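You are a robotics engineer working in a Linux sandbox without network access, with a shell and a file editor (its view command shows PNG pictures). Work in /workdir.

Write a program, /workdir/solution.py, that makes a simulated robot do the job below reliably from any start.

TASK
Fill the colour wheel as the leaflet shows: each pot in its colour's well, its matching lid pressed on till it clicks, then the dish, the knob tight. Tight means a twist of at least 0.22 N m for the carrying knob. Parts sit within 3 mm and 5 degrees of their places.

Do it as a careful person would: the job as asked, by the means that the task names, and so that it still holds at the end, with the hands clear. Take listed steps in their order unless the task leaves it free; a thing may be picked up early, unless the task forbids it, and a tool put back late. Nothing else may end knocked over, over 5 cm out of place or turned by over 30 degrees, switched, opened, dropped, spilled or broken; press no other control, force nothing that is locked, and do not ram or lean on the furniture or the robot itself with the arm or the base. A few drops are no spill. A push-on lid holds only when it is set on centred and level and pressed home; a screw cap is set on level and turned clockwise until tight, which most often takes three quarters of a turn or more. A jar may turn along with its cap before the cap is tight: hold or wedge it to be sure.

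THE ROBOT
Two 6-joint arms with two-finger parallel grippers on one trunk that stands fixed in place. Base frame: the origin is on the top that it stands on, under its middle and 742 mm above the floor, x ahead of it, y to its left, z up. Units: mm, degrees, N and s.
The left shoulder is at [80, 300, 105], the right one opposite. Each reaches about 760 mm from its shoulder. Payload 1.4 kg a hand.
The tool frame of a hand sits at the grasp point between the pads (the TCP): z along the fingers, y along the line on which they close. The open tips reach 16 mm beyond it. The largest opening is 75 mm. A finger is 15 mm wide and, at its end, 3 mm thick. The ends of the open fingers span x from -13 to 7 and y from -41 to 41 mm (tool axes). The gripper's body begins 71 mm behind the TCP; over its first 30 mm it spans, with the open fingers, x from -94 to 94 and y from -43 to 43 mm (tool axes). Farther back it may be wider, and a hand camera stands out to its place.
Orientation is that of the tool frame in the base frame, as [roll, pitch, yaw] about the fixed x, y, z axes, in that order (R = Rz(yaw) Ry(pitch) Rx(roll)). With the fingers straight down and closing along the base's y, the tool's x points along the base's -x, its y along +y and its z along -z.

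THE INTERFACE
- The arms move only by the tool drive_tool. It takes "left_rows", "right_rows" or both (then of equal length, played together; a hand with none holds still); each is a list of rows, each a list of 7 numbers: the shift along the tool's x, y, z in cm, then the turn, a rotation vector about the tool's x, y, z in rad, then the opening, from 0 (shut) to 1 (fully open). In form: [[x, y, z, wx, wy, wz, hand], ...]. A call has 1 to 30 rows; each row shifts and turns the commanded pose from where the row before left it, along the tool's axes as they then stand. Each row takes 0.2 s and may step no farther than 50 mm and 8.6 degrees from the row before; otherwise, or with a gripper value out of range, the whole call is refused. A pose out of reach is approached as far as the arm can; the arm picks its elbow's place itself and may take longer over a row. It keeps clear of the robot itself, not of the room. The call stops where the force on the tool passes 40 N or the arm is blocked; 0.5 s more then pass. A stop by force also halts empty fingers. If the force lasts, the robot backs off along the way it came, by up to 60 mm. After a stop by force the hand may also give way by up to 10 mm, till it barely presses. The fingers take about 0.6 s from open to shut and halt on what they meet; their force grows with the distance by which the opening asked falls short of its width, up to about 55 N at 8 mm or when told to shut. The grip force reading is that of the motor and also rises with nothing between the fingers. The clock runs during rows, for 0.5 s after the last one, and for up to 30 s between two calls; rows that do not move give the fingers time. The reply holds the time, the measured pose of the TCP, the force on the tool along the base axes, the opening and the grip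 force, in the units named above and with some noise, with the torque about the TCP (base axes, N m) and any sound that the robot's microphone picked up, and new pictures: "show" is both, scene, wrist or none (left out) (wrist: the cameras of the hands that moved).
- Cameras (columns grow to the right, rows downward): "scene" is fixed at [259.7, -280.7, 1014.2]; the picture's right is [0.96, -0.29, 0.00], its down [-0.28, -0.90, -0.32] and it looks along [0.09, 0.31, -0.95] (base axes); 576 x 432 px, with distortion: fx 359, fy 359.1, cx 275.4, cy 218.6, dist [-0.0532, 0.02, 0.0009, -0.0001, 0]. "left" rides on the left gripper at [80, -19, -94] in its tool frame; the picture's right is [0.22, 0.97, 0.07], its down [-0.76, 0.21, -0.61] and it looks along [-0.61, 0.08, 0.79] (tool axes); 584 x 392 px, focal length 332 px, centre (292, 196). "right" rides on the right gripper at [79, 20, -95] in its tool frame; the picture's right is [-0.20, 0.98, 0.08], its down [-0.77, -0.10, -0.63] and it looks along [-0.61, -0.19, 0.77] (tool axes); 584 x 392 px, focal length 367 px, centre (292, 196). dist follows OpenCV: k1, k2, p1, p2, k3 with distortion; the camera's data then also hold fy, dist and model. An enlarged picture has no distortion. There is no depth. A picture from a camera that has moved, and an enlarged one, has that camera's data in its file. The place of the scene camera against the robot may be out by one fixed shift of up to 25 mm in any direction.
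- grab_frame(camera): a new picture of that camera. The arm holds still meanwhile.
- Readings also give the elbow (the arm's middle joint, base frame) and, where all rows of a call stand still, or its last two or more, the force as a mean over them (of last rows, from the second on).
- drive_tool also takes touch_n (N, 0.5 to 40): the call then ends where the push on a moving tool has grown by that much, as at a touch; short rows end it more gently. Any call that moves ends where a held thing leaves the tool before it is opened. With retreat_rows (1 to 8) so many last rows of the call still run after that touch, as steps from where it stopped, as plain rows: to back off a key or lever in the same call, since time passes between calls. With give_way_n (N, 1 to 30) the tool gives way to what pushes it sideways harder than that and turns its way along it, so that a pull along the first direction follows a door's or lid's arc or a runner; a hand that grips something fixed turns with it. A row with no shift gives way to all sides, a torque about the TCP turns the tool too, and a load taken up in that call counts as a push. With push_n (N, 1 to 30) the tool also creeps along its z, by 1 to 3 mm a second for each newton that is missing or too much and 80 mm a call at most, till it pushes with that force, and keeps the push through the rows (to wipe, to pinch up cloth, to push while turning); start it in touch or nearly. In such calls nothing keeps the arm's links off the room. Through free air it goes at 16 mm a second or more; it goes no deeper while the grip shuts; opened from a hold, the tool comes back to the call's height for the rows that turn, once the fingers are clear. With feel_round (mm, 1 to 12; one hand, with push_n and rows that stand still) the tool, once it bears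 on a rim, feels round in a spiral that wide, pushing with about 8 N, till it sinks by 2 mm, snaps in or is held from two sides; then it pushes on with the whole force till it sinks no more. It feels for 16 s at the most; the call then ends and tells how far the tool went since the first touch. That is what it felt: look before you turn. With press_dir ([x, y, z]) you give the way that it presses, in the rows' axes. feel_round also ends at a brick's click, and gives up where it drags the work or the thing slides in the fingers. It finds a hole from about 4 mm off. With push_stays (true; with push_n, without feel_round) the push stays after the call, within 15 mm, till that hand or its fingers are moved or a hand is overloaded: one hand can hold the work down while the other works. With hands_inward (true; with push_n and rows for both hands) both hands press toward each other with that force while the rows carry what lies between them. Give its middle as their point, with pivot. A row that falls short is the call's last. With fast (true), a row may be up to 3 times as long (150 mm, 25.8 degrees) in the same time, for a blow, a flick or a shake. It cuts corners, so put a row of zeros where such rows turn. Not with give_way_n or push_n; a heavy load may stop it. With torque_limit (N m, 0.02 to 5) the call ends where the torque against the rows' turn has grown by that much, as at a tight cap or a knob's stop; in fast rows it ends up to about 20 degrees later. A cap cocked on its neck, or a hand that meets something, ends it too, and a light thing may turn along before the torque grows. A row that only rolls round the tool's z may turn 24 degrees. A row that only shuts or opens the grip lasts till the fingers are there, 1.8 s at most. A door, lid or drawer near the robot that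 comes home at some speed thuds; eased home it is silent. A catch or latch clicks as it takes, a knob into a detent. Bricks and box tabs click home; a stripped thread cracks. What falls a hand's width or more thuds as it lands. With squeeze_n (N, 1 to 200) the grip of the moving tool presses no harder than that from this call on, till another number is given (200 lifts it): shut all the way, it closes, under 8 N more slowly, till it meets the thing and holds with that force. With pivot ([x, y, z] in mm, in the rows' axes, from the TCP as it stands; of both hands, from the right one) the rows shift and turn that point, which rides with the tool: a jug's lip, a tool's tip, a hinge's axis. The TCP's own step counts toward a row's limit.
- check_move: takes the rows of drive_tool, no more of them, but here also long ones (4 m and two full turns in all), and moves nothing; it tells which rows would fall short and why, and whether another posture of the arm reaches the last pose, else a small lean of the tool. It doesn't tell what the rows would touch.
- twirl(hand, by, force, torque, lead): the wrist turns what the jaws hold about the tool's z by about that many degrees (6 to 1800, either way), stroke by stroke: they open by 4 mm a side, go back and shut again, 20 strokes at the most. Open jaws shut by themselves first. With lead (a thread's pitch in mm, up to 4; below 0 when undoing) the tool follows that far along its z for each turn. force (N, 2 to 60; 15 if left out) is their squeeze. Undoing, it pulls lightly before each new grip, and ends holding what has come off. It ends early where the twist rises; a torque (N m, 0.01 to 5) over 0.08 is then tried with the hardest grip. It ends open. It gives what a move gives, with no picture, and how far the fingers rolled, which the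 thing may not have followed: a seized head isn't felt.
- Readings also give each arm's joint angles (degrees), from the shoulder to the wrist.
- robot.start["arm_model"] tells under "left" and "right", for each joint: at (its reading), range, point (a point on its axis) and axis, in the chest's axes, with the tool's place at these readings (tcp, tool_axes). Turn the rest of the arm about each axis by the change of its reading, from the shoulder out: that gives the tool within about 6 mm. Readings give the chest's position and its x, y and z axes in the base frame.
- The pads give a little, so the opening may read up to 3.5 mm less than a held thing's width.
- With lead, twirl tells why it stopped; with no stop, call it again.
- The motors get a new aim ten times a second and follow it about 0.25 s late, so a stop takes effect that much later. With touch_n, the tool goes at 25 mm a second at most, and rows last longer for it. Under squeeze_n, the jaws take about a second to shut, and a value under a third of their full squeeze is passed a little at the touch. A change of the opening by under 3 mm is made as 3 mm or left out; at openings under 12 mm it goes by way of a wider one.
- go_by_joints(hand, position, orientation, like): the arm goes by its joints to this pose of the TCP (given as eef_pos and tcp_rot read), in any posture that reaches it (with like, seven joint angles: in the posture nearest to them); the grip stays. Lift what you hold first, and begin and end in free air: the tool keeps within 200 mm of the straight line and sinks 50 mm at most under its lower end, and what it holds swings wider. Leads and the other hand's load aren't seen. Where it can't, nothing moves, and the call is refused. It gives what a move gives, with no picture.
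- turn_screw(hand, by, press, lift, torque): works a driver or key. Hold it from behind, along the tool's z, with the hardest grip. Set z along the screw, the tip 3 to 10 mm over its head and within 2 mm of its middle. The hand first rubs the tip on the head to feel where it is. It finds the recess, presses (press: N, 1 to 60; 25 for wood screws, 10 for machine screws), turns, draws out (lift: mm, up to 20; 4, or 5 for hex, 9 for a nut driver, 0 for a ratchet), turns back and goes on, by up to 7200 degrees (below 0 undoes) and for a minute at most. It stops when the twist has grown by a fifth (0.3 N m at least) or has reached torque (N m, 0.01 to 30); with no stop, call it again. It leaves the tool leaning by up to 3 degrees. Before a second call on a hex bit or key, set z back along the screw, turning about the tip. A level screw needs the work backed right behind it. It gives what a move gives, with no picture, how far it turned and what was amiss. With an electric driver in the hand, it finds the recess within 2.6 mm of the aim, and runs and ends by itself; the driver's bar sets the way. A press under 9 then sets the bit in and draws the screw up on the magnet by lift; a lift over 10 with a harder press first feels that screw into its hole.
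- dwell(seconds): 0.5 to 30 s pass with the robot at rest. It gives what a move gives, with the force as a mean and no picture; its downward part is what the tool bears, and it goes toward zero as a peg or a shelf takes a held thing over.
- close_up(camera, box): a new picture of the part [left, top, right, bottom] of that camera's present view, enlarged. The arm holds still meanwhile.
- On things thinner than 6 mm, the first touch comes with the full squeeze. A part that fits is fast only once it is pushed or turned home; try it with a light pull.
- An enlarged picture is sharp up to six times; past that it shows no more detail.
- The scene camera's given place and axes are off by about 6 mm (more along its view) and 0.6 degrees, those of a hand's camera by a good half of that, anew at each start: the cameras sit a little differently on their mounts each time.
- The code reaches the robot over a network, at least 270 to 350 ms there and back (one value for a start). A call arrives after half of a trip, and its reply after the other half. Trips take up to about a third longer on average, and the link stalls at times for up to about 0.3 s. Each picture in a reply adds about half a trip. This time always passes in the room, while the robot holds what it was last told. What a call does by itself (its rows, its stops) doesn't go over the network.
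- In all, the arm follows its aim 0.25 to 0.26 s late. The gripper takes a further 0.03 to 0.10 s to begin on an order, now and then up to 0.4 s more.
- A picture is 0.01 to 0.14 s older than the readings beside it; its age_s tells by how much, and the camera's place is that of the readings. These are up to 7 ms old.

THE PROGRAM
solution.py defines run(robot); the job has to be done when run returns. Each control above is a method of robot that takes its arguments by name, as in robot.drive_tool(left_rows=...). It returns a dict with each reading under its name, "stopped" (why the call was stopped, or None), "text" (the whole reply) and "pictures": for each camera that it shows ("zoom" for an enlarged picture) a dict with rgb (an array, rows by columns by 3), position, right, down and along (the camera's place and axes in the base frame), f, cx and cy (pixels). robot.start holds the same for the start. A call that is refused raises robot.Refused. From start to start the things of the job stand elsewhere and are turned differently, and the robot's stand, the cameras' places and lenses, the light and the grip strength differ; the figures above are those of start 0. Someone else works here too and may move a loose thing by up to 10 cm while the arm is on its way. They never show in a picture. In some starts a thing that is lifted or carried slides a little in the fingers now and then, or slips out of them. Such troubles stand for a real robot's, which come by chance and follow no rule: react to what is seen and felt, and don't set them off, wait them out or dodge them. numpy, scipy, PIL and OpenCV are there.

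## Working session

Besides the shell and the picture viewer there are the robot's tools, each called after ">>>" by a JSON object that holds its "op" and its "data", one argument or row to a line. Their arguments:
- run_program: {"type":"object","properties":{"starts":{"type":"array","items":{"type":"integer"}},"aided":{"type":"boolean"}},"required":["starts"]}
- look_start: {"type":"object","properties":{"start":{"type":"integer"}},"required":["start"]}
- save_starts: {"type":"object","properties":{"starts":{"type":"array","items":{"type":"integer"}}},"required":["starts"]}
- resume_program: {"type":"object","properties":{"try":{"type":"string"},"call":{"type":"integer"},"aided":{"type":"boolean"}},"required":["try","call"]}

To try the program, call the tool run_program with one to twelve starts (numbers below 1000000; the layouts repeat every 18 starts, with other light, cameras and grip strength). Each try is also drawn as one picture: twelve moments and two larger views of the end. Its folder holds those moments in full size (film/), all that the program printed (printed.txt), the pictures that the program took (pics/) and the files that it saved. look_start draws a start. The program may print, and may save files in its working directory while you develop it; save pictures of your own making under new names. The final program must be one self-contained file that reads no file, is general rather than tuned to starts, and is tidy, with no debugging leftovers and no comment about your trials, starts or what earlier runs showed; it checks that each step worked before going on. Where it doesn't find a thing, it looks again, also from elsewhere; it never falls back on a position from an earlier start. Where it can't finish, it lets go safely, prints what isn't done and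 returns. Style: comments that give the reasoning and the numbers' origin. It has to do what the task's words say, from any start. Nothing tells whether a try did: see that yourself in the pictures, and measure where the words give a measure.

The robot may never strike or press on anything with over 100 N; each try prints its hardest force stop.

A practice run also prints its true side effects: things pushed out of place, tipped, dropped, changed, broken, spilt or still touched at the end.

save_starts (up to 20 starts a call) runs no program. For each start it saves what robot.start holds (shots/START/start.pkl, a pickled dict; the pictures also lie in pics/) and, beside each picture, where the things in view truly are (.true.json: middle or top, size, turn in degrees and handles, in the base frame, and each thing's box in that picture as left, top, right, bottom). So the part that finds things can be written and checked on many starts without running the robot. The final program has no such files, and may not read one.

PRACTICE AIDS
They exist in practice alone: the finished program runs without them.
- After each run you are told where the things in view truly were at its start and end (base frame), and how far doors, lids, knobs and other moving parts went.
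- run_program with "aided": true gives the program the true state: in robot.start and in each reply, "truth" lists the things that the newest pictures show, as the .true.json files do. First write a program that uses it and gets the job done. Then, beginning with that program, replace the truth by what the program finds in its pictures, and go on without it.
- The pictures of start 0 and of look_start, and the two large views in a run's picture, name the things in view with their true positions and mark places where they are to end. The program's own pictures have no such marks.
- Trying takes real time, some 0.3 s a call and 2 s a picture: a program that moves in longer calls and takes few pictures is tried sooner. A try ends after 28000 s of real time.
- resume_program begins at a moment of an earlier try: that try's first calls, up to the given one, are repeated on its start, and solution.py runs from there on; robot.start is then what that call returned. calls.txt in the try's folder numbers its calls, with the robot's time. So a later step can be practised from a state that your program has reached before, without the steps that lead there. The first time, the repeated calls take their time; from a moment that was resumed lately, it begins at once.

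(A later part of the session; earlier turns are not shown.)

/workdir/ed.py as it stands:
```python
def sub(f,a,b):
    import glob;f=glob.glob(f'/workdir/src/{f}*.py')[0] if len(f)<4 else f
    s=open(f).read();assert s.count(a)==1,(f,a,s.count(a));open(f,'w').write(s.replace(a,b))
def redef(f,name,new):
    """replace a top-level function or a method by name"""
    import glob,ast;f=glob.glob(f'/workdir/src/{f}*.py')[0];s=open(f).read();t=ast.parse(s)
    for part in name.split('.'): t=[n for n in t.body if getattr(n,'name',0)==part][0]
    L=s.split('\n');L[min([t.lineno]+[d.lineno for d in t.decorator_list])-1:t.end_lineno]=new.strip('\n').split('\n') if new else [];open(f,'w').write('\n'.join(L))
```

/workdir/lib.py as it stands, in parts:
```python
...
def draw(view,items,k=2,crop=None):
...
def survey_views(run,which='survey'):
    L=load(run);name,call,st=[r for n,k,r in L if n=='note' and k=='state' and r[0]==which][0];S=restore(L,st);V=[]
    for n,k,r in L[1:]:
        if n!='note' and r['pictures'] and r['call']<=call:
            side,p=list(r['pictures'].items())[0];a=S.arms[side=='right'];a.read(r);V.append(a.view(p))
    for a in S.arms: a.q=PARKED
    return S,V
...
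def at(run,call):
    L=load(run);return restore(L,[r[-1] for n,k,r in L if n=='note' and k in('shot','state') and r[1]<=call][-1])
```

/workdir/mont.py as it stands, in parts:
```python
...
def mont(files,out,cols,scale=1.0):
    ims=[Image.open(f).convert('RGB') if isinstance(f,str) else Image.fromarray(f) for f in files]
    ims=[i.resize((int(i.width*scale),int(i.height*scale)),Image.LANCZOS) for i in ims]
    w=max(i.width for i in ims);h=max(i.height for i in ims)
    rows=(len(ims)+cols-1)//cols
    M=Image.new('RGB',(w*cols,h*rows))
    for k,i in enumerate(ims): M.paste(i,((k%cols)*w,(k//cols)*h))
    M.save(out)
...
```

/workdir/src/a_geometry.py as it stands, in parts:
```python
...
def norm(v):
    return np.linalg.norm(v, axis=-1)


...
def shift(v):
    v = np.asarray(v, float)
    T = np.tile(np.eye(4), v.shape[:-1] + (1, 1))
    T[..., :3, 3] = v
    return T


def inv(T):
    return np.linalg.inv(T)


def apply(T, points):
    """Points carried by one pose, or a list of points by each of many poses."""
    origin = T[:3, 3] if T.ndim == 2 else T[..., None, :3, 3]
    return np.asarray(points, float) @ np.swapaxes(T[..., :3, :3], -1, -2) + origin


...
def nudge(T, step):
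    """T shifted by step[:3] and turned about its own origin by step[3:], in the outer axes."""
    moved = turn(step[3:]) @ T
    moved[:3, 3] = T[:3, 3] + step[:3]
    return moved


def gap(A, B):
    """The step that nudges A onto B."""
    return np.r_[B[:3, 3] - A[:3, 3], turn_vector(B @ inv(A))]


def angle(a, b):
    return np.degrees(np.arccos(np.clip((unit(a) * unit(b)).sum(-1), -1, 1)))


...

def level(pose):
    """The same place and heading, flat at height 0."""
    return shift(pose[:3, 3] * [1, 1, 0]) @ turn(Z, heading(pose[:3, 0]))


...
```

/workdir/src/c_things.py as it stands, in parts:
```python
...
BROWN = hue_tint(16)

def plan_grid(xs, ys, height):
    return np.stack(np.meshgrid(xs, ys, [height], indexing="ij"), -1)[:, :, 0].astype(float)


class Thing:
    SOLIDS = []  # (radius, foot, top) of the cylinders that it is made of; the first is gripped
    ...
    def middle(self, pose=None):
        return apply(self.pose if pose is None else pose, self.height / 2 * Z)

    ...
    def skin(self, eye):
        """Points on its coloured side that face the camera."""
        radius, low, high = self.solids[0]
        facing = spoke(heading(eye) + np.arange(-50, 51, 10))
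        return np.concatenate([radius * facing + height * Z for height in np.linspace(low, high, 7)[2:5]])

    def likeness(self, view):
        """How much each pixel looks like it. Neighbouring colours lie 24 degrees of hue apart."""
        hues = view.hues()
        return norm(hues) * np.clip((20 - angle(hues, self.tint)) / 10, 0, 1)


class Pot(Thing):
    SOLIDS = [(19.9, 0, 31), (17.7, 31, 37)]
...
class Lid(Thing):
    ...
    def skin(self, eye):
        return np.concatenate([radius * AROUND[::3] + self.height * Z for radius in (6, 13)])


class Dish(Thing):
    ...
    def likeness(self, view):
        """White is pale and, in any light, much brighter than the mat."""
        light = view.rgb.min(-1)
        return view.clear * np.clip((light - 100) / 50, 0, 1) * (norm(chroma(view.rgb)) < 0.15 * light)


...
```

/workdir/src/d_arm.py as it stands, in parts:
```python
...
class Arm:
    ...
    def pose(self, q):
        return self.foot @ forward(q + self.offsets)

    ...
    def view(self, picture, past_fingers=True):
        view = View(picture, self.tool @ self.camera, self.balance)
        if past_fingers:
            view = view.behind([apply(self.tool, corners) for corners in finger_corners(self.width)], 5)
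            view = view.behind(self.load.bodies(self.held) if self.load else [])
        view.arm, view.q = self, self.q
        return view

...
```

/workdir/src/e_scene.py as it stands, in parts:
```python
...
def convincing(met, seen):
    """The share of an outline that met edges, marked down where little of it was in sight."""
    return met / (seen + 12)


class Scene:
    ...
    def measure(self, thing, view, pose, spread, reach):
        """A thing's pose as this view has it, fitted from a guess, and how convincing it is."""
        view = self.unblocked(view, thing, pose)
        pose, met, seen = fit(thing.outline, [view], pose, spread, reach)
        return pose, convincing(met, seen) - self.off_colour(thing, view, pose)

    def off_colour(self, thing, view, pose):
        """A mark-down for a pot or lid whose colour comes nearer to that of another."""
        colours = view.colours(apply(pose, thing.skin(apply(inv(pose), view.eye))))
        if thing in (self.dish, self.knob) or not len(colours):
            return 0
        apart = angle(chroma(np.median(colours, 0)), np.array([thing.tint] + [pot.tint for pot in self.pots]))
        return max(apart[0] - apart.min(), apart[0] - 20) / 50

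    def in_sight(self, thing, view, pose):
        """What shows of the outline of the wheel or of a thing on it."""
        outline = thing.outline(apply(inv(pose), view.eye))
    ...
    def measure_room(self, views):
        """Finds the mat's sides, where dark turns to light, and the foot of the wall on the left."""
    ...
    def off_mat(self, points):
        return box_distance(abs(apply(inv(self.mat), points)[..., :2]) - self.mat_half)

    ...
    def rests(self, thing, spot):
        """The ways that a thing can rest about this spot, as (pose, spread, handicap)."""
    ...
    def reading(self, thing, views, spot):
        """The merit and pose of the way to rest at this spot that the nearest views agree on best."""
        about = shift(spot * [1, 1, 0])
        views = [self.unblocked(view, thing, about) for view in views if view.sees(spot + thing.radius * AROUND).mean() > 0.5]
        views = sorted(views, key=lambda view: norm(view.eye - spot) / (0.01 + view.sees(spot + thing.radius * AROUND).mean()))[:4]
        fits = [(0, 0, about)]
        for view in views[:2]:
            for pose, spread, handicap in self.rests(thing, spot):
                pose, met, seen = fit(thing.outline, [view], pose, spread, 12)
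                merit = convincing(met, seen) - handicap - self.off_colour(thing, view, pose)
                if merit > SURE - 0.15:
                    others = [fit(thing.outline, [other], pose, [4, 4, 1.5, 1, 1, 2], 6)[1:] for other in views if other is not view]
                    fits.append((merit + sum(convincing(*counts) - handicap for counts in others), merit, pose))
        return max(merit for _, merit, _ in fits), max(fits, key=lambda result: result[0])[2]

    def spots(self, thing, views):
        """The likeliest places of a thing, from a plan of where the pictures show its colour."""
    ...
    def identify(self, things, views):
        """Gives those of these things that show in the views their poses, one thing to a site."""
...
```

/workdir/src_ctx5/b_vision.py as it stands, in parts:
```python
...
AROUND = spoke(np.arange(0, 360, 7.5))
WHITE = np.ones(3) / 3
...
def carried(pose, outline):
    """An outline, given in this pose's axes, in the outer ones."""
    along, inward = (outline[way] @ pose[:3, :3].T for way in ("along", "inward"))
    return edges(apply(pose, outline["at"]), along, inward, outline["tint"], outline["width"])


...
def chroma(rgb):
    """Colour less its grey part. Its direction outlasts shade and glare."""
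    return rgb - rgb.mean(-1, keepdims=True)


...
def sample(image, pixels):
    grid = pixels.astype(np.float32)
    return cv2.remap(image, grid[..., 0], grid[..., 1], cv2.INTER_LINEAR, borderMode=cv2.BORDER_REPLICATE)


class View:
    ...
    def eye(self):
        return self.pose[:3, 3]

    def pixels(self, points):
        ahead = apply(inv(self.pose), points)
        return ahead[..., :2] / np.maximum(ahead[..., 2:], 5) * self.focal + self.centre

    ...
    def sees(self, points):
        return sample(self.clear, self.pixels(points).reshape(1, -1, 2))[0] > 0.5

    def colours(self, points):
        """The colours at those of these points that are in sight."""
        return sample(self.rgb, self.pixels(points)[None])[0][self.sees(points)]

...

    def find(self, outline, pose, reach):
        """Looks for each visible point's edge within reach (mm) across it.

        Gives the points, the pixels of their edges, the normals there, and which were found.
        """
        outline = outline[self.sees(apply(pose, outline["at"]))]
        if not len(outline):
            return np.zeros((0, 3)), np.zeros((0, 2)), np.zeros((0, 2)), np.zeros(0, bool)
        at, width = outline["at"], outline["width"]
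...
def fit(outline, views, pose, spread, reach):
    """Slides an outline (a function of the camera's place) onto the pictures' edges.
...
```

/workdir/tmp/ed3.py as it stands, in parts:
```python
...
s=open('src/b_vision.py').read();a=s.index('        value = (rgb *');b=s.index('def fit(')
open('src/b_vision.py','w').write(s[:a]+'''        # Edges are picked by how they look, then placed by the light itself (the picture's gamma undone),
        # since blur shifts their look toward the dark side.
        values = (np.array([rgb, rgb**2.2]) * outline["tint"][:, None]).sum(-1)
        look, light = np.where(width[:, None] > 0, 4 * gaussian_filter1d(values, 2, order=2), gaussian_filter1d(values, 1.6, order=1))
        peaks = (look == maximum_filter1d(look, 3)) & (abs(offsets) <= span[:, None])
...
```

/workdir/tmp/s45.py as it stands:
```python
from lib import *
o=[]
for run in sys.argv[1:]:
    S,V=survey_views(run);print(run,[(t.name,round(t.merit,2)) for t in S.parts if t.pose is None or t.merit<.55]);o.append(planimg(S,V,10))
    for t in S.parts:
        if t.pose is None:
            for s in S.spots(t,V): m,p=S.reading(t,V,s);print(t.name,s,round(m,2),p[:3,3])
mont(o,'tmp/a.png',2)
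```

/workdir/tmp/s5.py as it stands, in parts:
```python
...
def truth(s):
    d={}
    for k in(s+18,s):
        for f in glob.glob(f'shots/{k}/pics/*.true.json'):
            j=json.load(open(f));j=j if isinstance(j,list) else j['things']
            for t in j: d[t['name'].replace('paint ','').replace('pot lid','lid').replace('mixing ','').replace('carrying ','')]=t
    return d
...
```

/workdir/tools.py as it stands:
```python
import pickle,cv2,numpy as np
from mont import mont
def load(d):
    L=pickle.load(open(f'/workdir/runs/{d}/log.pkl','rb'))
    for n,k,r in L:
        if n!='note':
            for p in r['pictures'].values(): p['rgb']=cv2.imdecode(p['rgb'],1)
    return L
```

```bash
cd /workdir && sed -n 72,88p runs/037_start112/notes.txt | cut -c1-250; ./py tmp/s45.py 037_start112 037_start107
```

```text
[110 331s]    hold [-0.1 -0.1 0.1 0. -0. -0. ] 0 [0.66, 0.57, 0.57, 0.57, 0.57]
[110 331s]    wheel [ 0.1 -0.6 -0.5 -1. 0.2 -0. ] 0.81
[110 331s]   poised 0 [ 0. -0.8 5.2 -0.2 1. ] 0.0
[111 334s]    hold [-0.5 0.2 0.2 -0. -0.2 0. ] 0 [0.5, 0.41, 0.41, 0.41, 0.42]
[111 334s]    wheel [-0.2 0.7 -0.7 -0.8 0.1 0.1] 0.78
[111 334s]   peck [ 0.6 -0.3 -0.7 -0.4 0.5] seen -0.38 [-1.7 1.1 4.6]
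[115 342s]    wheel [ 0.2 -0.8 -0.3 -1.1 -0.4 0.4] 0.73
[115 342s]   check yellow pot [-0.8 0.3 0.2 0.1 0.4 -0. ] 0.75 0.48
[122 366s]  search green pot 3 None
[139 425s]  search green pot 10 (np.float64(0.4765034965034965), array([-193.6,  217.9,   -4.4]), np.float64(15.631863740273024))
[139 425s]   plan green pot  cost 10.18 direct 10.18 stops 11
[140 432s]     > left hand out of reach, approached as far as the arm can: row 17 (row 17: the arm would meet the robot's body; short by 4.0 mm and 4.0 degrees)
[140 432s]   off by [ 0.3 -10.6 -0.2 -0.3 0.2 -0.4]
[141 433s]     > left hand out of reach, approached as far as the arm can: row 2 (row 2: the arm would meet the robot's body; short by 5.0 mm and 4.0 degrees)
[142 434s]    see green pot 0.66 [-1.5 -1.9 1.4] at [-195.1 216. -3. ] tilt 26.12
[142 434s]   plan green pot  cost 14.25 direct 14.25 stops 11
[142 434s]  take green pot left [ 32. -16. 146. 64. -11. 20.] pitch -16.09 lean -12.0 tilt 26.12
037_start112 [('green pot', np.float64(0.45))]
green pot [ -55. -320.   14.] 0 [ -55. -320.    0.]
green pot [-187.  212.   14.] 0 [-187.  212.    0.]
037_start107 [('purple pot', np.float64(0.54)), ('dish', np.float64(0.45))]
dish [-264. -210.   14.] 0 [-264. -210.    0.]
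dish [-192.  462.   14.] 0 [-192.  462.    0.]
dish [-228. -358.   14.] 0 [-228. -358.    0.]
dish [  0. 462.  14.] 0 [  0. 462.   0.]
dish [-248.  162.   14.] 0 [-248.  162.    0.]
```

View /workdir/tmp/a.png

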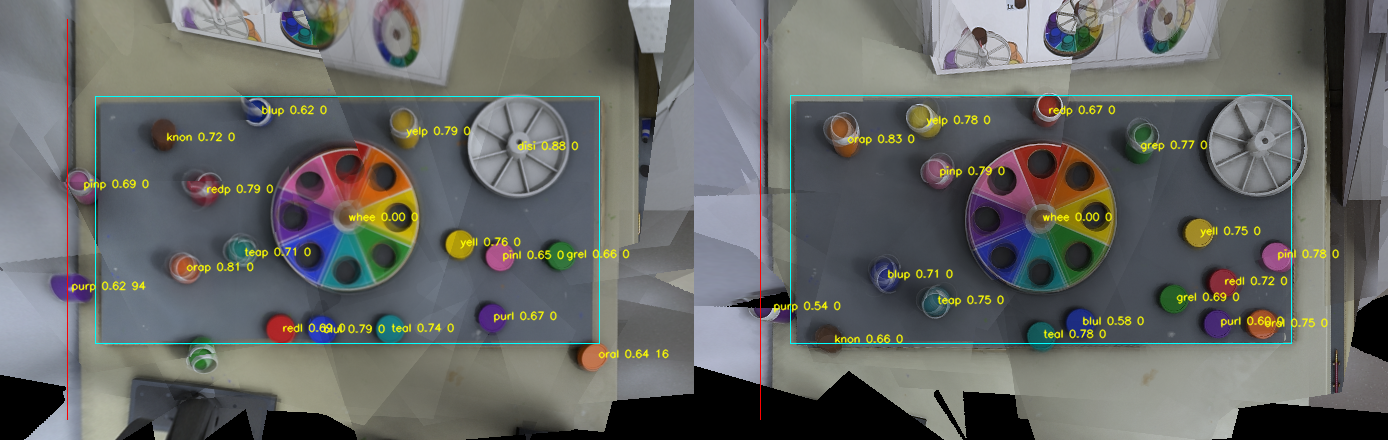

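```bash
cd /workdir && cat tmp/s10.py; grep -n "def truth" -A14 tmp/s5.py; for d in runs/*; do grep -l "calibrated" $d/notes.txt 2>/dev/null; done | cut -d/ -f2 | tr '\n' ' '; cat > tmp/s53.py <<'E'
from lib import *
S,V=survey_views('037_start112');t=S.by['green pot'];T=at('037_start112',142).by['green pot'].pose;spot=np.array([-187,212,14.])
o=[]
for v in V:
    f=v.sees(spot+t.radius*AROUND).mean()
    if f>.3:
        r=[(round(convincing(*x[1:]),2),round(S.off_colour(t,v,x[0]),2)) for x in (fit(t.outline,[v],p,s,12) for p,s,h in S.rests(t,spot)[:3])]
        P,m=S.measure(t,v,T,[10,10,2,3,3,10],10)
        print(v.arm.side,round(f,2),norm(v.eye-spot).round(),r,m,gap(T,P));o.append(draw(v,[(t,P)],3,(T[:3,3],150)))
print(S.off_mat(spot),S.off_mat(T[:3,3]),t.middle(T))
mont(o,'tmp/a.png',4)
E
./py tmp/s53.py
```

```text
from lib import *
sys.path.append('tmp');from s5 import truth
def note(*a):pass
import lib;lib.note=note
for s in map(int,sys.argv[1:]):
    S,V,F=pickle.load(open(f'tmp/c{s}.pkl','rb'));S.mat=np.eye(4);S.measure_room(V);t0=time.time();S.identify(S.parts,V);d=truth(s)
    A=np.array([t.middle() for t in S.parts if t.pose is not None and t.name in d]);B=np.array([d[t.name]['centre'] for t in S.parts if t.pose is not None and t.name in d])
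    x=least_squares(lambda x:(apply(nudge(np.eye(4),np.r_[x[:3],0,0,x[3]]),A)-B).ravel(),np.r_[np.median(B-A,0),0],loss='soft_l1').x;W=nudge(np.eye(4),np.r_[x[:3],0,0,x[3]])
    o=[]
    for t in S.parts:
        if t.pose is None: o.append(f'{t.name} NONE {apply(inv(W),d[t.name]["centre"]).round() if t.name in d else ""}')
        elif t.name in d:
            e=apply(W,t.middle())-d[t.name]['centre'];ti=angle(t.pose[:3,2],Z)
            if norm(e)>7 or abs(ti-d[t.name].get('tilt',0))>6 or t.merit<.55: o.append(f'{t.name} {e.round()} tilt {ti:.0f}/{d[t.name].get("tilt",0)} m{t.merit:.2f}')
    print(s,round(time.time()-t0),'s',o)
3:def truth(s):
4-    d={}
5-    for k in(s+18,s):
6-        for f in glob.glob(f'shots/{k}/pics/*.true.json'):
7-            j=json.load(open(f));j=j if isinstance(j,list) else j['things']
8-            for t in j: d[t['name'].replace('paint ','').replace('pot lid','lid').replace('mixing ','').replace('carrying ','')]=t
9-    return d
10-class R: pass
11-def calib(s):
12-    L=load(runof(s));rb=R();rb.start=L[0][2];arms=[Arm(rb,h) for h in('left','right')];S=Scene(arms);S.wheel.pose=np.eye(4);stand=shift([-430,-30,-6]);first=True;extra=[];t0=time.time()
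13-    for a in arms: a.foot=stand@a.mount
14-    for a in arms:
15-        rs=[r for n,k,r in L[1:] if n=='drive_tool' and a.side in r['pictures']]
16-        for r in rs[:5]:
17-            a.read(r);v=a.view(r['pictures'][a.side]);T=S.sight_wheel(v,200 if first else 80,range(0,360,5) if first else(0,))
015_start0 015_start16 016_start0 016_start16 018_start10 018_start2 021_start10 021_start24 022_start10 022_start24 036_start101 036_start113 037_start105 037_start107 037_start112 037_start131 left 0.73 429.0 [(np.float64(0.17), np.float32(0.0)), (np.float64(0.27), np.float32(0.0)), (np.float64(0.26), np.float32(1.43))] 0.7207207207207207 [-0.32  0.41 -0.42  0.12 -1.61  0.69]
left 0.77 459.0 [(np.float64(0.09), np.float32(0.0)), (np.float64(0.06), np.float32(0.0)), (np.float64(0.15), np.float32(0.0))] 0.6071428571428571 [ 1.18 -2.15 -0.59  0.73 -0.44  2.52]
left 1.0 375.0 [(np.float64(0.32), np.float32(0.0)), (np.float64(0.1), np.float32(1.31)), (np.float64(0.16), np.float32(0.0))] 0.7793103448275862 [ 4.39  1.16 -0.19  0.6  -1.04  0.87]
left 1.0 288.0 [(np.float64(0.05), np.float32(1.29)), (np.float64(0.04), np.float32(1.31)), (np.float64(0.07), np.float32(0.0))] 0.6758620689655173 [ 0.68  1.99 -4.22  0.9  -2.75  0.56]
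left 0.79 209.0 [(np.float64(0.04), np.float32(0.0)), (np.float64(0.2), np.float32(1.31)), (np.float64(0.16), np.float32(0.0))] 0.6477272727272727 [ 1.47  1.17 -0.23  0.1  -0.84  0.55]
left 1.0 445.0 [(np.float64(0.21), np.float32(0.0)), (np.float64(0.33), np.float32(0.0)), (np.float64(0.29), np.float32(0.0))] 0.8356164383561644 [ 1.56 -1.44 -0.28 -1.5  -0.81  4.33]
left 0.54 247.0 [(np.float64(0.17), np.float32(1.3)), (np.float64(0.2), np.float32(1.3)), (np.float64(0.2), np.float32(0.0))] 0.7272727272727273 [ 1.94  0.97 -0.73  0.22 -0.65  1.19]
right 0.52 344.0 [(np.float64(0.03), np.float32(1.35)), (np.float64(0.14), np.float32(0.26)), (np.float64(0.29), np.float32(0.0))] 0.6595744680851063 [ 0.01 -0.72  0.85  0.03 -0.73  0.23]
2.0 10.103076505640331 [-203.15  216.06   13.44]
```

View /workdir/tmp/a.png

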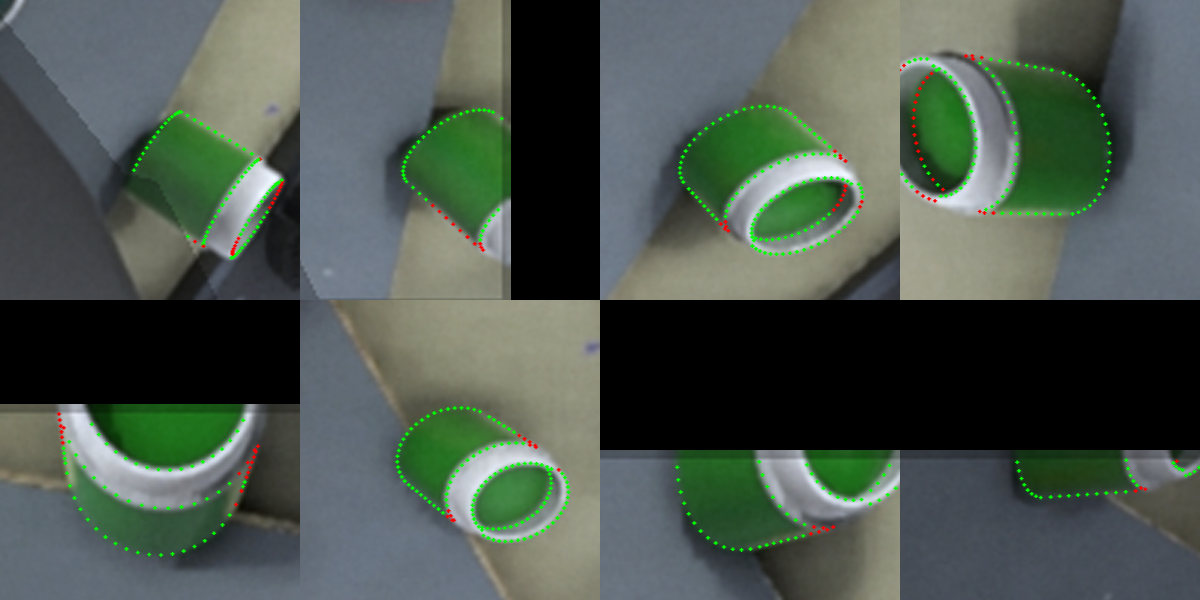

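```bash
cd /workdir && nproc && cat > tmp/s54.py <<'E'
from lib import *
sys.path.append('tmp');from s5 import truth
def note(*a):pass
import lib;lib.note=note
def one(s):
    if s.isdigit():
        S,V,F=pickle.load(open(f'tmp/c{s}.pkl','rb'));S.mat=np.eye(4);S.measure_room(V);d=truth(int(s));S.knob.tint=BROWN-.45*WHITE
    else:
        S,V=survey_views(s);d=truth(int(s.split('start')[1])%18);S.knob.tint=BROWN-.45*WHITE
    for t in S.parts:t.pose=None
    t0=time.time();S.identify(S.parts,V)
    A=np.array([t.middle() for t in S.parts if t.pose is not None and t.name in d]);B=np.array([d[t.name]['centre'] for t in S.parts if t.pose is not None and t.name in d])
    x=least_squares(lambda x:(apply(nudge(np.eye(4),np.r_[x[:3],0,0,x[3]]),A)-B).ravel(),np.r_[np.median(B-A,0),0],loss='soft_l1').x;W=nudge(np.eye(4),np.r_[x[:3],0,0,x[3]])
    o=[]
    for t in S.parts:
        if t.pose is None: o.append(f'{t.name} NONE {apply(inv(W),d[t.name]["centre"]).round() if t.name in d else ""}')
        elif t.name in d:
            e=apply(W,t.middle())-d[t.name]['centre'];ti=angle(t.pose[:3,2],Z)
            if norm(e)>9 or abs(ti-d[t.name].get('tilt',0))>8 or t.merit<.5: o.append(f'{t.name} {e.round()} tilt {ti:.0f}/{d[t.name].get("tilt",0)} m{t.merit:.2f}')
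    return f'{s} {time.time()-t0:.0f}s {np.mean([t.merit for t in S.parts]):.3f} {o}'
if __name__=='__main__':
    from multiprocessing import Pool
    cv2.setNumThreads(1)
    for r in Pool(os.cpu_count() if os.cpu_count()<5 else 4).imap(one,sys.argv[1:] or [str(k) for k in range(18)]+'016_start0 016_start16 018_start2 021_start10 021_start24 036_start101 036_start113 037_start105 037_start107 037_start112 037_start131'.split()): print(r,flush=True)
E
time ./py tmp/s54.py
```

```text
2multiprocessing.pool.RemoteTraceback: 
"""
Traceback (most recent call last):
  File "/workdir/tmp/s54.py", line 20, in one
    return f'{s} {time.time()-t0:.0f}s {np.mean([t.merit for t in S.parts]):.3f} {o}'
                                                 ^^^^^^^
AttributeError: 'Dish' object has no attribute 'merit'
"""

The above exception was the direct cause of the following exception:

Traceback (most recent call last):
  File "/workdir/tmp/s54.py", line 24, in <module>
    for r in Pool(os.cpu_count() if os.cpu_count()<5 else 4).imap(one,sys.argv[1:] or [str(k) for k in range(18)]+'016_start0 016_start16 018_start2 021_start10 021_start24 036_start101 036_start113 037_start105 037_start107 037_start112 037_start131'.split()): print(r,flush=True)
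             ~~~~~~~~~~~~~~~~~~~~~~~~~~~~~~~~~~~~~~~~~~~~~~~~~~~~^^^^^^^^^^^^^^^^^^^^^^^^^^^^^^^^^^^^^^^^^^^^^^^^^^^^^^^^^^^^^^^^^^^^^^^^^^^^^^^^^^^^^^^^^^^^^^^^^^^^^^^^^^^^^^^^^^^^^^^^^^^^^^^^^^^^^^^^^^^^^^^^^^^^^^^^^^^^^^^^^^^^^^^^^^^^^^^^^^^^^^^^^^^^^^^^^^^
AttributeError: 'Dish' object has no attribute 'merit'

real	0m19.172s
user	0m34.420s
sys	0m1.632s
```

```bash
cd /workdir && sed -i 's/for t in S.parts:t.pose=None/for t in S.parts:t.pose=None;t.merit=0/' tmp/s54.py; time ./py tmp/s54.py 2>&1 | tail -30 | cut -c1-300
```

```text
0 19s 0.638 ['red pot NONE [-90. 333.  18.]', 'blue lid NONE [ 115. -177.    6.]', 'dish NONE [  58. -340.   11.]']
1 22s 0.742 ['purple pot [3. 6. 1.] tilt 0/0 m0.49', 'orange lid [-1. -3. -6.] tilt 0/18 m0.73']
2 22s 0.661 ['yellow pot NONE [-147.  346.   17.]', 'red lid NONE [ -85. -313.    5.]', 'teal lid NONE [-199. -259.   -0.]', 'blue lid NONE [ -89. -394.    5.]', 'purple lid [-2.  8.  2.] tilt 30/17 m0.55', 'dish NONE [  64. -335.   11.]']
3 22s 0.704 ['red pot [-1. 13. -1.] tilt 1/0 m0.80', 'orange pot [-7. 15.  3.] tilt 1/0 m0.78', 'green pot NONE [-215.  252.   12.]', 'teal pot [9. 9. 2.] tilt 0/0 m0.74', 'blue pot [ 1. 16. -2.] tilt 96/0 m0.52', 'dish [ 7. -6.  4.] tilt 1/0 m0.86']
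4 22s 0.690 ['green pot NONE [-200.  215.   12.]', 'dish NONE [ 105. -254.   12.]']
5 21s 0.716 ['blue pot [10. 13. -1.] tilt 0/0 m0.67']
6 21s 0.677 ['orange lid NONE [-164. -386.    3.]', 'yellow lid NONE [ -64. -348.    6.]', 'purple lid NONE [-151. -266.    6.]']
7 21s 0.676 ['red pot NONE [-129.  333.   18.]', 'blue pot [ 6. 13.  2.] tilt 0/0 m0.68']
8 22s 0.689 ['red pot NONE [-111.  326.   18.]', 'teal pot [-47.  14.   2.] tilt 0/0 m0.81', 'purple lid [-2. -7. -2.] tilt 0/0 m0.49', 'dish NONE [  25. -325.   11.]']
9 22s 0.712 ['purple pot NONE [ -2. 388.  11.]', 'purple lid [ 47. 523.  -3.] tilt 24/0 m0.59', 'dish NONE [  89. -339.   10.]']
10 22s 0.705 ['purple pot [ 3.  4. -8.] tilt 1/0 m0.65', 'green lid [  1.  -4. -10.] tilt 0/24 m0.75', 'dish NONE [  77. -294.   11.]']
11 22s 0.728 ['red pot [5. 9. 0.] tilt 0/0 m0.77', 'dish NONE [  95. -329.   12.]']
12 24s 0.712 ['blue lid [ 2. -2. -0.] tilt 0/0 m0.49']
13 22s 0.680 ['purple pot [12.  8. -2.] tilt 0/0 m0.63', 'yellow lid NONE [-101. -391.    1.]', 'green lid [ 1. -1. -2.] tilt 32/23 m0.79', 'teal lid NONE [-149. -377.    5.]', 'pink lid NONE ']
14 18s 0.674 ['red pot NONE [-196.  293.   11.]', 'green pot NONE [  9. 360.  17.]', 'pink pot NONE [-116.  379.   17.]']
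15 21s 0.734 []
16 22s 0.668 ['green pot NONE [-196.  337.   12.]', 'red lid [ -1. -10.   0.] tilt 0/0 m0.65', 'orange lid [ -2. -11.   1.] tilt 0/0 m0.67', 'blue lid [ 11. -13.   0.] tilt 0/0 m0.54', 'dish NONE [  58. -319.   12.]']
17 22s 0.702 ['dish NONE [ 107. -322.   11.]']
016_start0 29s 0.696 ['green pot NONE [-202.  192.   13.]']
016_start16 33s 0.722 ['green pot NONE [-195.  336.   12.]', 'blue pot [ 0.  9. -2.] tilt 0/0 m0.78']
018_start2 30s 0.742 []
021_start10 32s 0.739 ['purple pot [ -3.  16. -10.] tilt 1/0 m0.62']
021_start24 31s 0.732 []
036_start101 31s 0.729 ['purple lid [-2. -3. -4.] tilt 37/23 m0.76']
036_start113 30s 0.718 []
037_start105 30s 0.697 ['dish NONE [ 102. -309.   12.]']
037_start107 31s 0.695 ['dish NONE [ 109. -322.   11.]']
037_start112 30s 0.698 ['green pot NONE [-201.  214.   12.]', 'green lid [ 0. -9.  0.] tilt 0/0 m0.66']
037_start131 28s 0.702 ['blue pot [5. 6. 0.] tilt 92/0 m0.51']
real	6m17.431s
user	11m25.726s
sys	0m18.938s
```

```bash
cd /workdir && cat > tmp/e.py <<'E'
from ed import *
sub('b_','''    def find(self, outline, pose, reach):''','''    def slid(self, outline, pose, extent):
        """The pose, slid level by up to extent, in which most of the outline parts two different colours."""
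        outline = carried(pose, outline[outline["width"] == 0])
        steps = plan_grid(*[np.arange(-extent, extent + 1, 2.5)] * 2, 0).reshape(-1, 1, 3)
        inner, outer = (self.pixels(outline["at"] + steps + depth * outline["inward"]) for depth in (2, -2))
        rises = ((sample(self.rgb, inner) - sample(self.rgb, outer)) * outline["tint"]).sum(-1)
        return shift(steps[(np.tanh(rises / 15) * sample(self.clear, inner)).sum(1).argmax(), 0]) @ pose

    def find(self, outline, pose, reach):''')
sub('c_','''def plan_grid(xs, ys, height):
    return np.stack(np.meshgrid(xs, ys, [height], indexing="ij"), -1)[:, :, 0].astype(float)


''','')
sub('a_','''def level(pose):''','''def plan_grid(xs, ys, height):
    return np.stack(np.meshgrid(xs, ys, [height], indexing="ij"), -1)[:, :, 0].astype(float)


def level(pose):''')
sub('e_','''                pose, met, seen = fit(thing.outline, [view], pose, spread, 12)
                merit = convincing(met, seen) - handicap''','''                pose = view.slid(thing.outline(apply(inv(pose), view.eye)), pose, 20)
                pose, met, seen = fit(thing.outline, [view], pose, spread, 8)
                merit = convincing(met, seen) - handicap''')
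redef('c_','Dish.likeness','''    def likeness(self, view):
        """Table and wall may be as white as it is, but they have no ribs and rim."""
        light = cv2.GaussianBlur(view.rgb, (0, 0), 1).min(-1)
        lines = view.clear * (cv2.morphologyEx(light, cv2.MORPH_TOPHAT, np.ones((9, 9))) > 18)
        white = view.clear * np.clip((light - 70) / 40, 0, 1) * (norm(chroma(view.rgb)) < 0.15 * light)
        return white * np.minimum(cv2.GaussianBlur(lines * white, (0, 0), 10) / 0.05, 1)
''')
E
./py tmp/e.py; cat > tmp/s55.py <<'E'
from s54 import *
o=[]
for s in '0 2 4 8 9 10 11 16 17 016_start0 018_start2 021_start10 036_start101 036_start113 037_start105 037_start107 037_start112 037_start131'.split():
    if s.isdigit(): S,V,F=pickle.load(open(f'tmp/c{s}.pkl','rb'));S.mat=np.eye(4);S.measure_room(V)
    else: S,V=survey_views(s)
    for t in S.parts:t.pose=None
    r=[(p[:2],)+S.reading(S.dish,V,p) for p in S.spots(S.dish,V)];print(s,[(p.tolist(),round(float(m),2),(T[:2,3]-p).round().tolist()) for p,m,T in r])
E
./py tmp/s55.py
```

```text
0 [([36.0, -343.0], 0.85, [25.0, 1.0]), ([216.0, 153.0], 0.0, [0.0, 0.0])]
2 [([58.0, -339.0], 0.88, [6.0, 12.0]), ([202.0, 241.0], 0.0, [0.0, 0.0]), ([202.0, 97.0], 0.58, [-33.0, 5.0]), ([202.0, -51.0], 0.0, [0.0, 0.0]), ([-62.0, 373.0], 0.0, [0.0, 0.0])]
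4 [([89.0, -274.0], 0.88, [18.0, 22.0]), ([213.0, 130.0], 0.0, [0.0, 0.0]), ([213.0, -74.0], 0.45, [-26.0, 21.0]), ([69.0, 406.0], 0.45, [0.0, -31.0])]
8 [([216.0, 194.0], 0.0, [0.0, 0.0]), ([44.0, -334.0], 0.78, [-21.0, 7.0])]
9 [([57.0, -336.0], 0.0, [0.0, 0.0]), ([213.0, 84.0], 0.0, [0.0, 0.0]), ([213.0, -132.0], 0.0, [0.0, 0.0]), ([13.0, 408.0], 0.0, [0.0, 0.0]), ([213.0, 224.0], 0.0, [0.0, 0.0])]
10 [([53.0, -290.0], 0.87, [18.0, -4.0]), ([137.0, 298.0], 0.0, [0.0, 0.0]), ([217.0, -130.0], 0.0, [0.0, 0.0]), ([-147.0, 222.0], 0.0, [0.0, 0.0])]
11 [([204.0, 37.0], 0.0, [0.0, 0.0]), ([64.0, -323.0], 0.0, [0.0, 0.0]), ([204.0, -83.0], 0.0, [0.0, 0.0]), ([80.0, 289.0], 0.0, [0.0, 0.0]), ([204.0, 321.0], 0.0, [0.0, 0.0])]
16 [([40.0, -324.0], 0.86, [17.0, -3.0]), ([204.0, -88.0], 0.0, [0.0, 0.0])]
17 [([74.0, -311.0], 0.0, [0.0, 0.0]), ([214.0, 117.0], 0.0, [0.0, 0.0]), ([214.0, -7.0], 0.41, [-28.0, 1.0]), ([-78.0, 217.0], 0.0, [0.0, 0.0])]
016_start0 [([55.0, -350.0], 0.87, [8.0, 8.0]), ([215.0, 146.0], 0.0, [0.0, 0.0]), ([215.0, 282.0], 0.0, [0.0, 0.0]), ([-73.0, 354.0], 0.0, [0.0, 0.0]), ([-189.0, 14.0], 0.0, [0.0, 0.0])]
018_start2 [([66.0, -349.0], 0.89, [0.0, 13.0]), ([206.0, -45.0], 0.0, [0.0, 0.0]), ([206.0, 239.0], 0.0, [0.0, 0.0]), ([-234.0, -397.0], 0.0, [0.0, 0.0]), ([206.0, 87.0], 0.0, [0.0, 0.0])]
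021_start10 [([80.0, -300.0], 0.88, [2.0, 2.0]), ([-104.0, 416.0], 0.0, [0.0, 0.0]), ([-164.0, 240.0], 0.0, [0.0, 0.0]), ([116.0, 308.0], 0.0, [0.0, 0.0])]
036_start101 [([91.0, -342.0], 0.89, [10.0, 14.0]), ([203.0, 22.0], 0.0, [0.0, 0.0]), ([203.0, 326.0], 0.0, [0.0, 0.0]), ([-205.0, 214.0], 0.0, [0.0, 0.0])]
036_start113 [([24.0, -210.0], 0.9, [1.0, 8.0]), ([208.0, 174.0], 0.0, [0.0, 0.0]), ([148.0, -478.0], 0.0, [0.0, 0.0]), ([208.0, -78.0], 0.0, [0.0, 0.0])]
037_start105 [([95.0, -323.0], 0.88, [8.0, 11.0]), ([207.0, 69.0], 0.0, [0.0, 0.0])]
037_start107 [([96.0, -338.0], 0.87, [13.0, 13.0]), ([212.0, 134.0], 0.0, [0.0, 0.0]), ([212.0, -10.0], 0.0, [0.0, 0.0])]
037_start112 [([97.0, -264.0], 0.88, [10.0, 8.0]), ([213.0, 136.0], 0.0, [0.0, 0.0]), ([213.0, -72.0], 0.0, [0.0, 0.0]), ([-219.0, 220.0], 0.0, [0.0, 0.0]), ([53.0, 420.0], 0.0, [0.0, 0.0])]
037_start131 [([21.0, -213.0], 0.91, [4.0, 10.0]), ([209.0, 55.0], 0.0, [0.0, 0.0]), ([209.0, -73.0], 0.0, [0.0, 0.0]), ([141.0, -477.0], 0.0, [0.0, 0.0]), ([-119.0, 387.0], 0.0, [0.0, 0.0])]
```

```bash
cd /workdir && cat > tmp/e.py <<'E'
from ed import *
sub('e_','pose, 20)','pose, 12 + 0.4 * thing.radius)')
redef('e_','Scene.off_colour','''    def off_colour(self, thing, view, pose):
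        """A mark-down for a pot or lid whose colour comes nearer to that of another."""
        if thing is self.dish:
            return 0.15  # having no colour, it finds false edges more easily
        colours = view.colours(apply(pose, thing.skin(apply(inv(pose), view.eye))))
        if thing is self.knob or not len(colours):
            return 0
        apart = angle(chroma(np.median(colours, 0)), np.array([thing.tint] + [pot.tint for pot in self.pots]))
        return max(apart[0] - apart.min(), apart[0] - 20) / 50
''')
E
./py tmp/e.py; time ./py tmp/s54.py 2>&1 | tail -30 | cut -c1-300
```

```text
    result = (True, func(*args, **kwds))
                    ~~~~^^^^^^^^^^^^^^^
  File "/workdir/tmp/s54.py", line 11, in one
    t0=time.time();S.identify(S.parts,V)
                   ~~~~~~~~~~^^^^^^^^^^^
  File "/workdir/src/e_scene.py", line 268, in identify
    found = [(*self.reading(thing, views, spot), k) for k, thing in enumerate(things) for spot in self.spots(thing, views)]
               ~~~~~~~~~~~~^^^^^^^^^^^^^^^^^^^^
  File "/workdir/src/e_scene.py", line 242, in reading
    pose = view.slid(thing.outline(apply(inv(pose), view.eye)), pose, 12 + 0.4 * thing.radius)
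  File "/workdir/src/b_vision.py", line 118, in slid
    rises = ((sample(self.rgb, inner) - sample(self.rgb, outer)) * outline["tint"]).sum(-1)
              ~~~~~~^^^^^^^^^^^^^^^^^
  File "/workdir/src/b_vision.py", line 60, in sample
    return cv2.remap(image, grid[..., 0], grid[..., 1], cv2.INTER_LINEAR, borderMode=cv2.BORDER_REPLICATE)
           ~~~~~~~~~^^^^^^^^^^^^^^^^^^^^^^^^^^^^^^^^^^^^^^^^^^^^^^^^^^^^^^^^^^^^^^^^^^^^^^^^^^^^^^^^^^^^^^
cv2.error: OpenCV(4.12.0) /io/opencv/modules/imgproc/src/imgwarp.cpp:1703: error: (-215:Assertion failed) !_map1.empty() in function 'remap'

"""

The above exception was the direct cause of the following exception:

Traceback (most recent call last):
  File "/workdir/tmp/s54.py", line 24, in <module>
    for r in Pool(os.cpu_count() if os.cpu_count()<5 else 4).imap(one,sys.argv[1:] or [str(k) for k in range(18)]+'016_start0 016_start16 018_start2 021_start10 021_start24 036_start101 036_start113 037_start105 037_start107 037_start112 037_start131'.split()): print(r,flush=True)
             ~~~~~~~~~~~~~~~~~~~~~~~~~~~~~~~~~~~~~~~~~~~~~~~~~~~~^^^^^^^^^^^^^^^^^^^^^^^^^^^^^^^^^^^^^^^^^^^^^^^^^^^^^^^^^^^^^^^^^^^^^^^^^^^^^^^^^^^^^^^^^^^^^^^^^^^^^^^^^^^^^^^^^^^^^^^^^^^^^^^^^^^^^^^^^^^^^^^^^^^^^^^^^^^^^^^^^^^^^^^^^^^^^^^^^^^^^^^^^^^^^^^^^^^
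cv2.error: OpenCV(4.12.0) /io/opencv/modules/imgproc/src/imgwarp.cpp:1703: error: (-215:Assertion failed) !_map1.empty() in function 'remap'

real	1m8.813s
user	2m4.115s
sys	0m4.355s
```

```bash
cd /workdir && cat > tmp/e.py <<'E'
from ed import *
sub('b_','''    grid = pixels.astype(np.float32)
''','''    if not pixels.size:
        return np.zeros(pixels.shape[:2] + image.shape[2:])
    grid = pixels.astype(np.float32)
''')
E
./py tmp/e.py; time ./py tmp/s54.py 2>&1 | tail -30 | cut -c1-300
```

```text
0 21s 0.697 ['blue lid NONE [ 116. -176.    6.]', 'purple lid [ 2. -4. -0.] tilt 0/0 m0.49']
1 26s 0.737 ['orange lid [-0. -3. -6.] tilt 0/18 m0.75']
2 24s 0.712 ['red lid NONE [ -85. -312.    4.]', 'teal lid NONE [-199. -258.   -1.]', 'blue lid NONE [ -89. -392.    4.]']
3 24s 0.705 ['red pot [ 1. 20.  1.] tilt 0/0 m0.80', 'orange pot [-13.  12.   2.] tilt 1/0 m0.78', 'yellow pot [-7.  6. -0.] tilt 0/0 m0.76', 'green pot NONE [-210.  255.   12.]', 'teal pot [ 5. 10.  1.] tilt 0/0 m0.74', 'blue pot [-0. 20. -2.] tilt 0/0 m0.69', 'purple pot [-3.  5. -1.] tilt 0/0 m0.
4 26s 0.712 ['green pot NONE [-200.  214.   12.]']
5 26s 0.715 ['blue pot [20. 18. -8.] tilt 1/0 m0.70']
6 24s 0.683 ['orange lid NONE [-164. -386.    3.]', 'yellow lid NONE [ -64. -348.    6.]', 'purple lid NONE [-150. -266.    6.]']
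7 25s 0.701 []
8 23s 0.715 ['teal pot [-47.  14.   2.] tilt 0/0 m0.81']
9 27s 0.743 []
10 25s 0.719 ['purple pot [ 3.  4. -8.] tilt 1/0 m0.65', 'green lid [  1.  -4. -10.] tilt 0/24 m0.75']
11 26s 0.742 ['red pot [6. 9. 0.] tilt 0/0 m0.77']
12 28s 0.720 ['blue lid [ 0. -2.  0.] tilt 0/0 m0.49']
13 24s 0.687 ['purple pot [13. 10. -3.] tilt 0/0 m0.66', 'yellow lid NONE [-101. -391.    1.]', 'green lid [ 1. -1. -3.] tilt 32/23 m0.79', 'pink lid NONE ']
14 21s 0.679 ['red pot NONE [-196.  292.   12.]', 'yellow pot [ 6. 10. -1.] tilt 0/0 m0.79', 'green pot NONE [  9. 359.  18.]', 'pink pot NONE [-116.  378.   18.]']
15 26s 0.734 []
16 28s 0.680 ['green pot NONE [-196.  337.   13.]', 'red lid [-1. -9.  0.] tilt 0/0 m0.65', 'orange lid [ -2. -10.   0.] tilt 0/0 m0.59']
17 26s 0.722 []
016_start0 34s 0.687 ['green pot NONE [-202.  192.   13.]']
016_start16 38s 0.729 []
018_start2 34s 0.735 []
021_start10 34s 0.731 ['purple pot [-2.  9. -5.] tilt 3/0 m0.65']
021_start24 32s 0.726 []
036_start101 33s 0.726 []
036_start113 33s 0.711 []
037_start105 32s 0.718 []
037_start107 33s 0.708 ['purple pot [-1.  6.  1.] tilt 92/0 m0.48']
037_start112 32s 0.702 ['green lid [ 0. -9.  0.] tilt 0/0 m0.66']
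037_start131 32s 0.708 []
real	7m5.903s
user	13m11.378s
sys	0m18.604s
```

```bash
cd /workdir && cat > tmp/s53.py <<'E'
from lib import *
o=[]
for run,n,p in [('016_start0','green pot',[-202,192,13.]),('037_start107','purple pot',None)]:
  S,V=survey_views(run);t=S.by[n];sp=S.spots(t,V);print(sp);spot=np.array(p or sp[0]);t.pose=None
  for v in V:
    f=v.sees(spot+t.radius*AROUND).mean()
    if f>.3:
        m,P=S.reading(t,[v],spot)
        print(v.arm.side,round(f,2),norm(v.eye-spot).round(),angle(v.eye-spot,Z).round(),round(m,2),P[:3,3],angle(P[:3,2],Z).round());o.append(draw(v,[(t,P)],3,(spot,130)))
mont(o,'tmp/a.png',5)
E
./py tmp/s53.py
```

```text
[[-169. -330.   14.]
 [-201.  190.   14.]]
left 0.42 331.0 34.0 0 [-202.  192.    0.] 0.0
left 1.0 245.0 24.0 0.44 [-191.94  191.15   -9.  ] 29.0
left 1.0 254.0 20.0 0 [-202.  192.    0.] 0.0
right 0.6 526.0 54.0 0.75 [-190.95  194.27   -2.03] 29.0
right 1.0 559.0 60.0 0.77 [-194.4   195.41   -2.41] 28.0
right 1.0 394.0 55.0 0.68 [-193.61  194.25   -1.23] 28.0
[[-160. -262.   14.]
 [-144.  378.   14.]
 [-140.  414.   14.]]
left 1.0 491.0 56.0 0 [-160. -262.    0.] 0.0
left 0.54 421.0 56.0 0.38 [-152.11 -276.15    0.04] 0.0
right 0.75 303.0 30.0 0.34 [-183.09 -264.45   18.81] 98.0
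right 0.62 326.0 8.0 0.31 [-146.83 -265.21   19.84] 88.0
right 1.0 312.0 25.0 0 [-160. -262.    0.] 0.0
right 0.98 342.0 43.0 0 [-160. -262.    0.] 0.0
right 1.0 311.0 42.0 0 [-160. -262.    0.] 0.0
```

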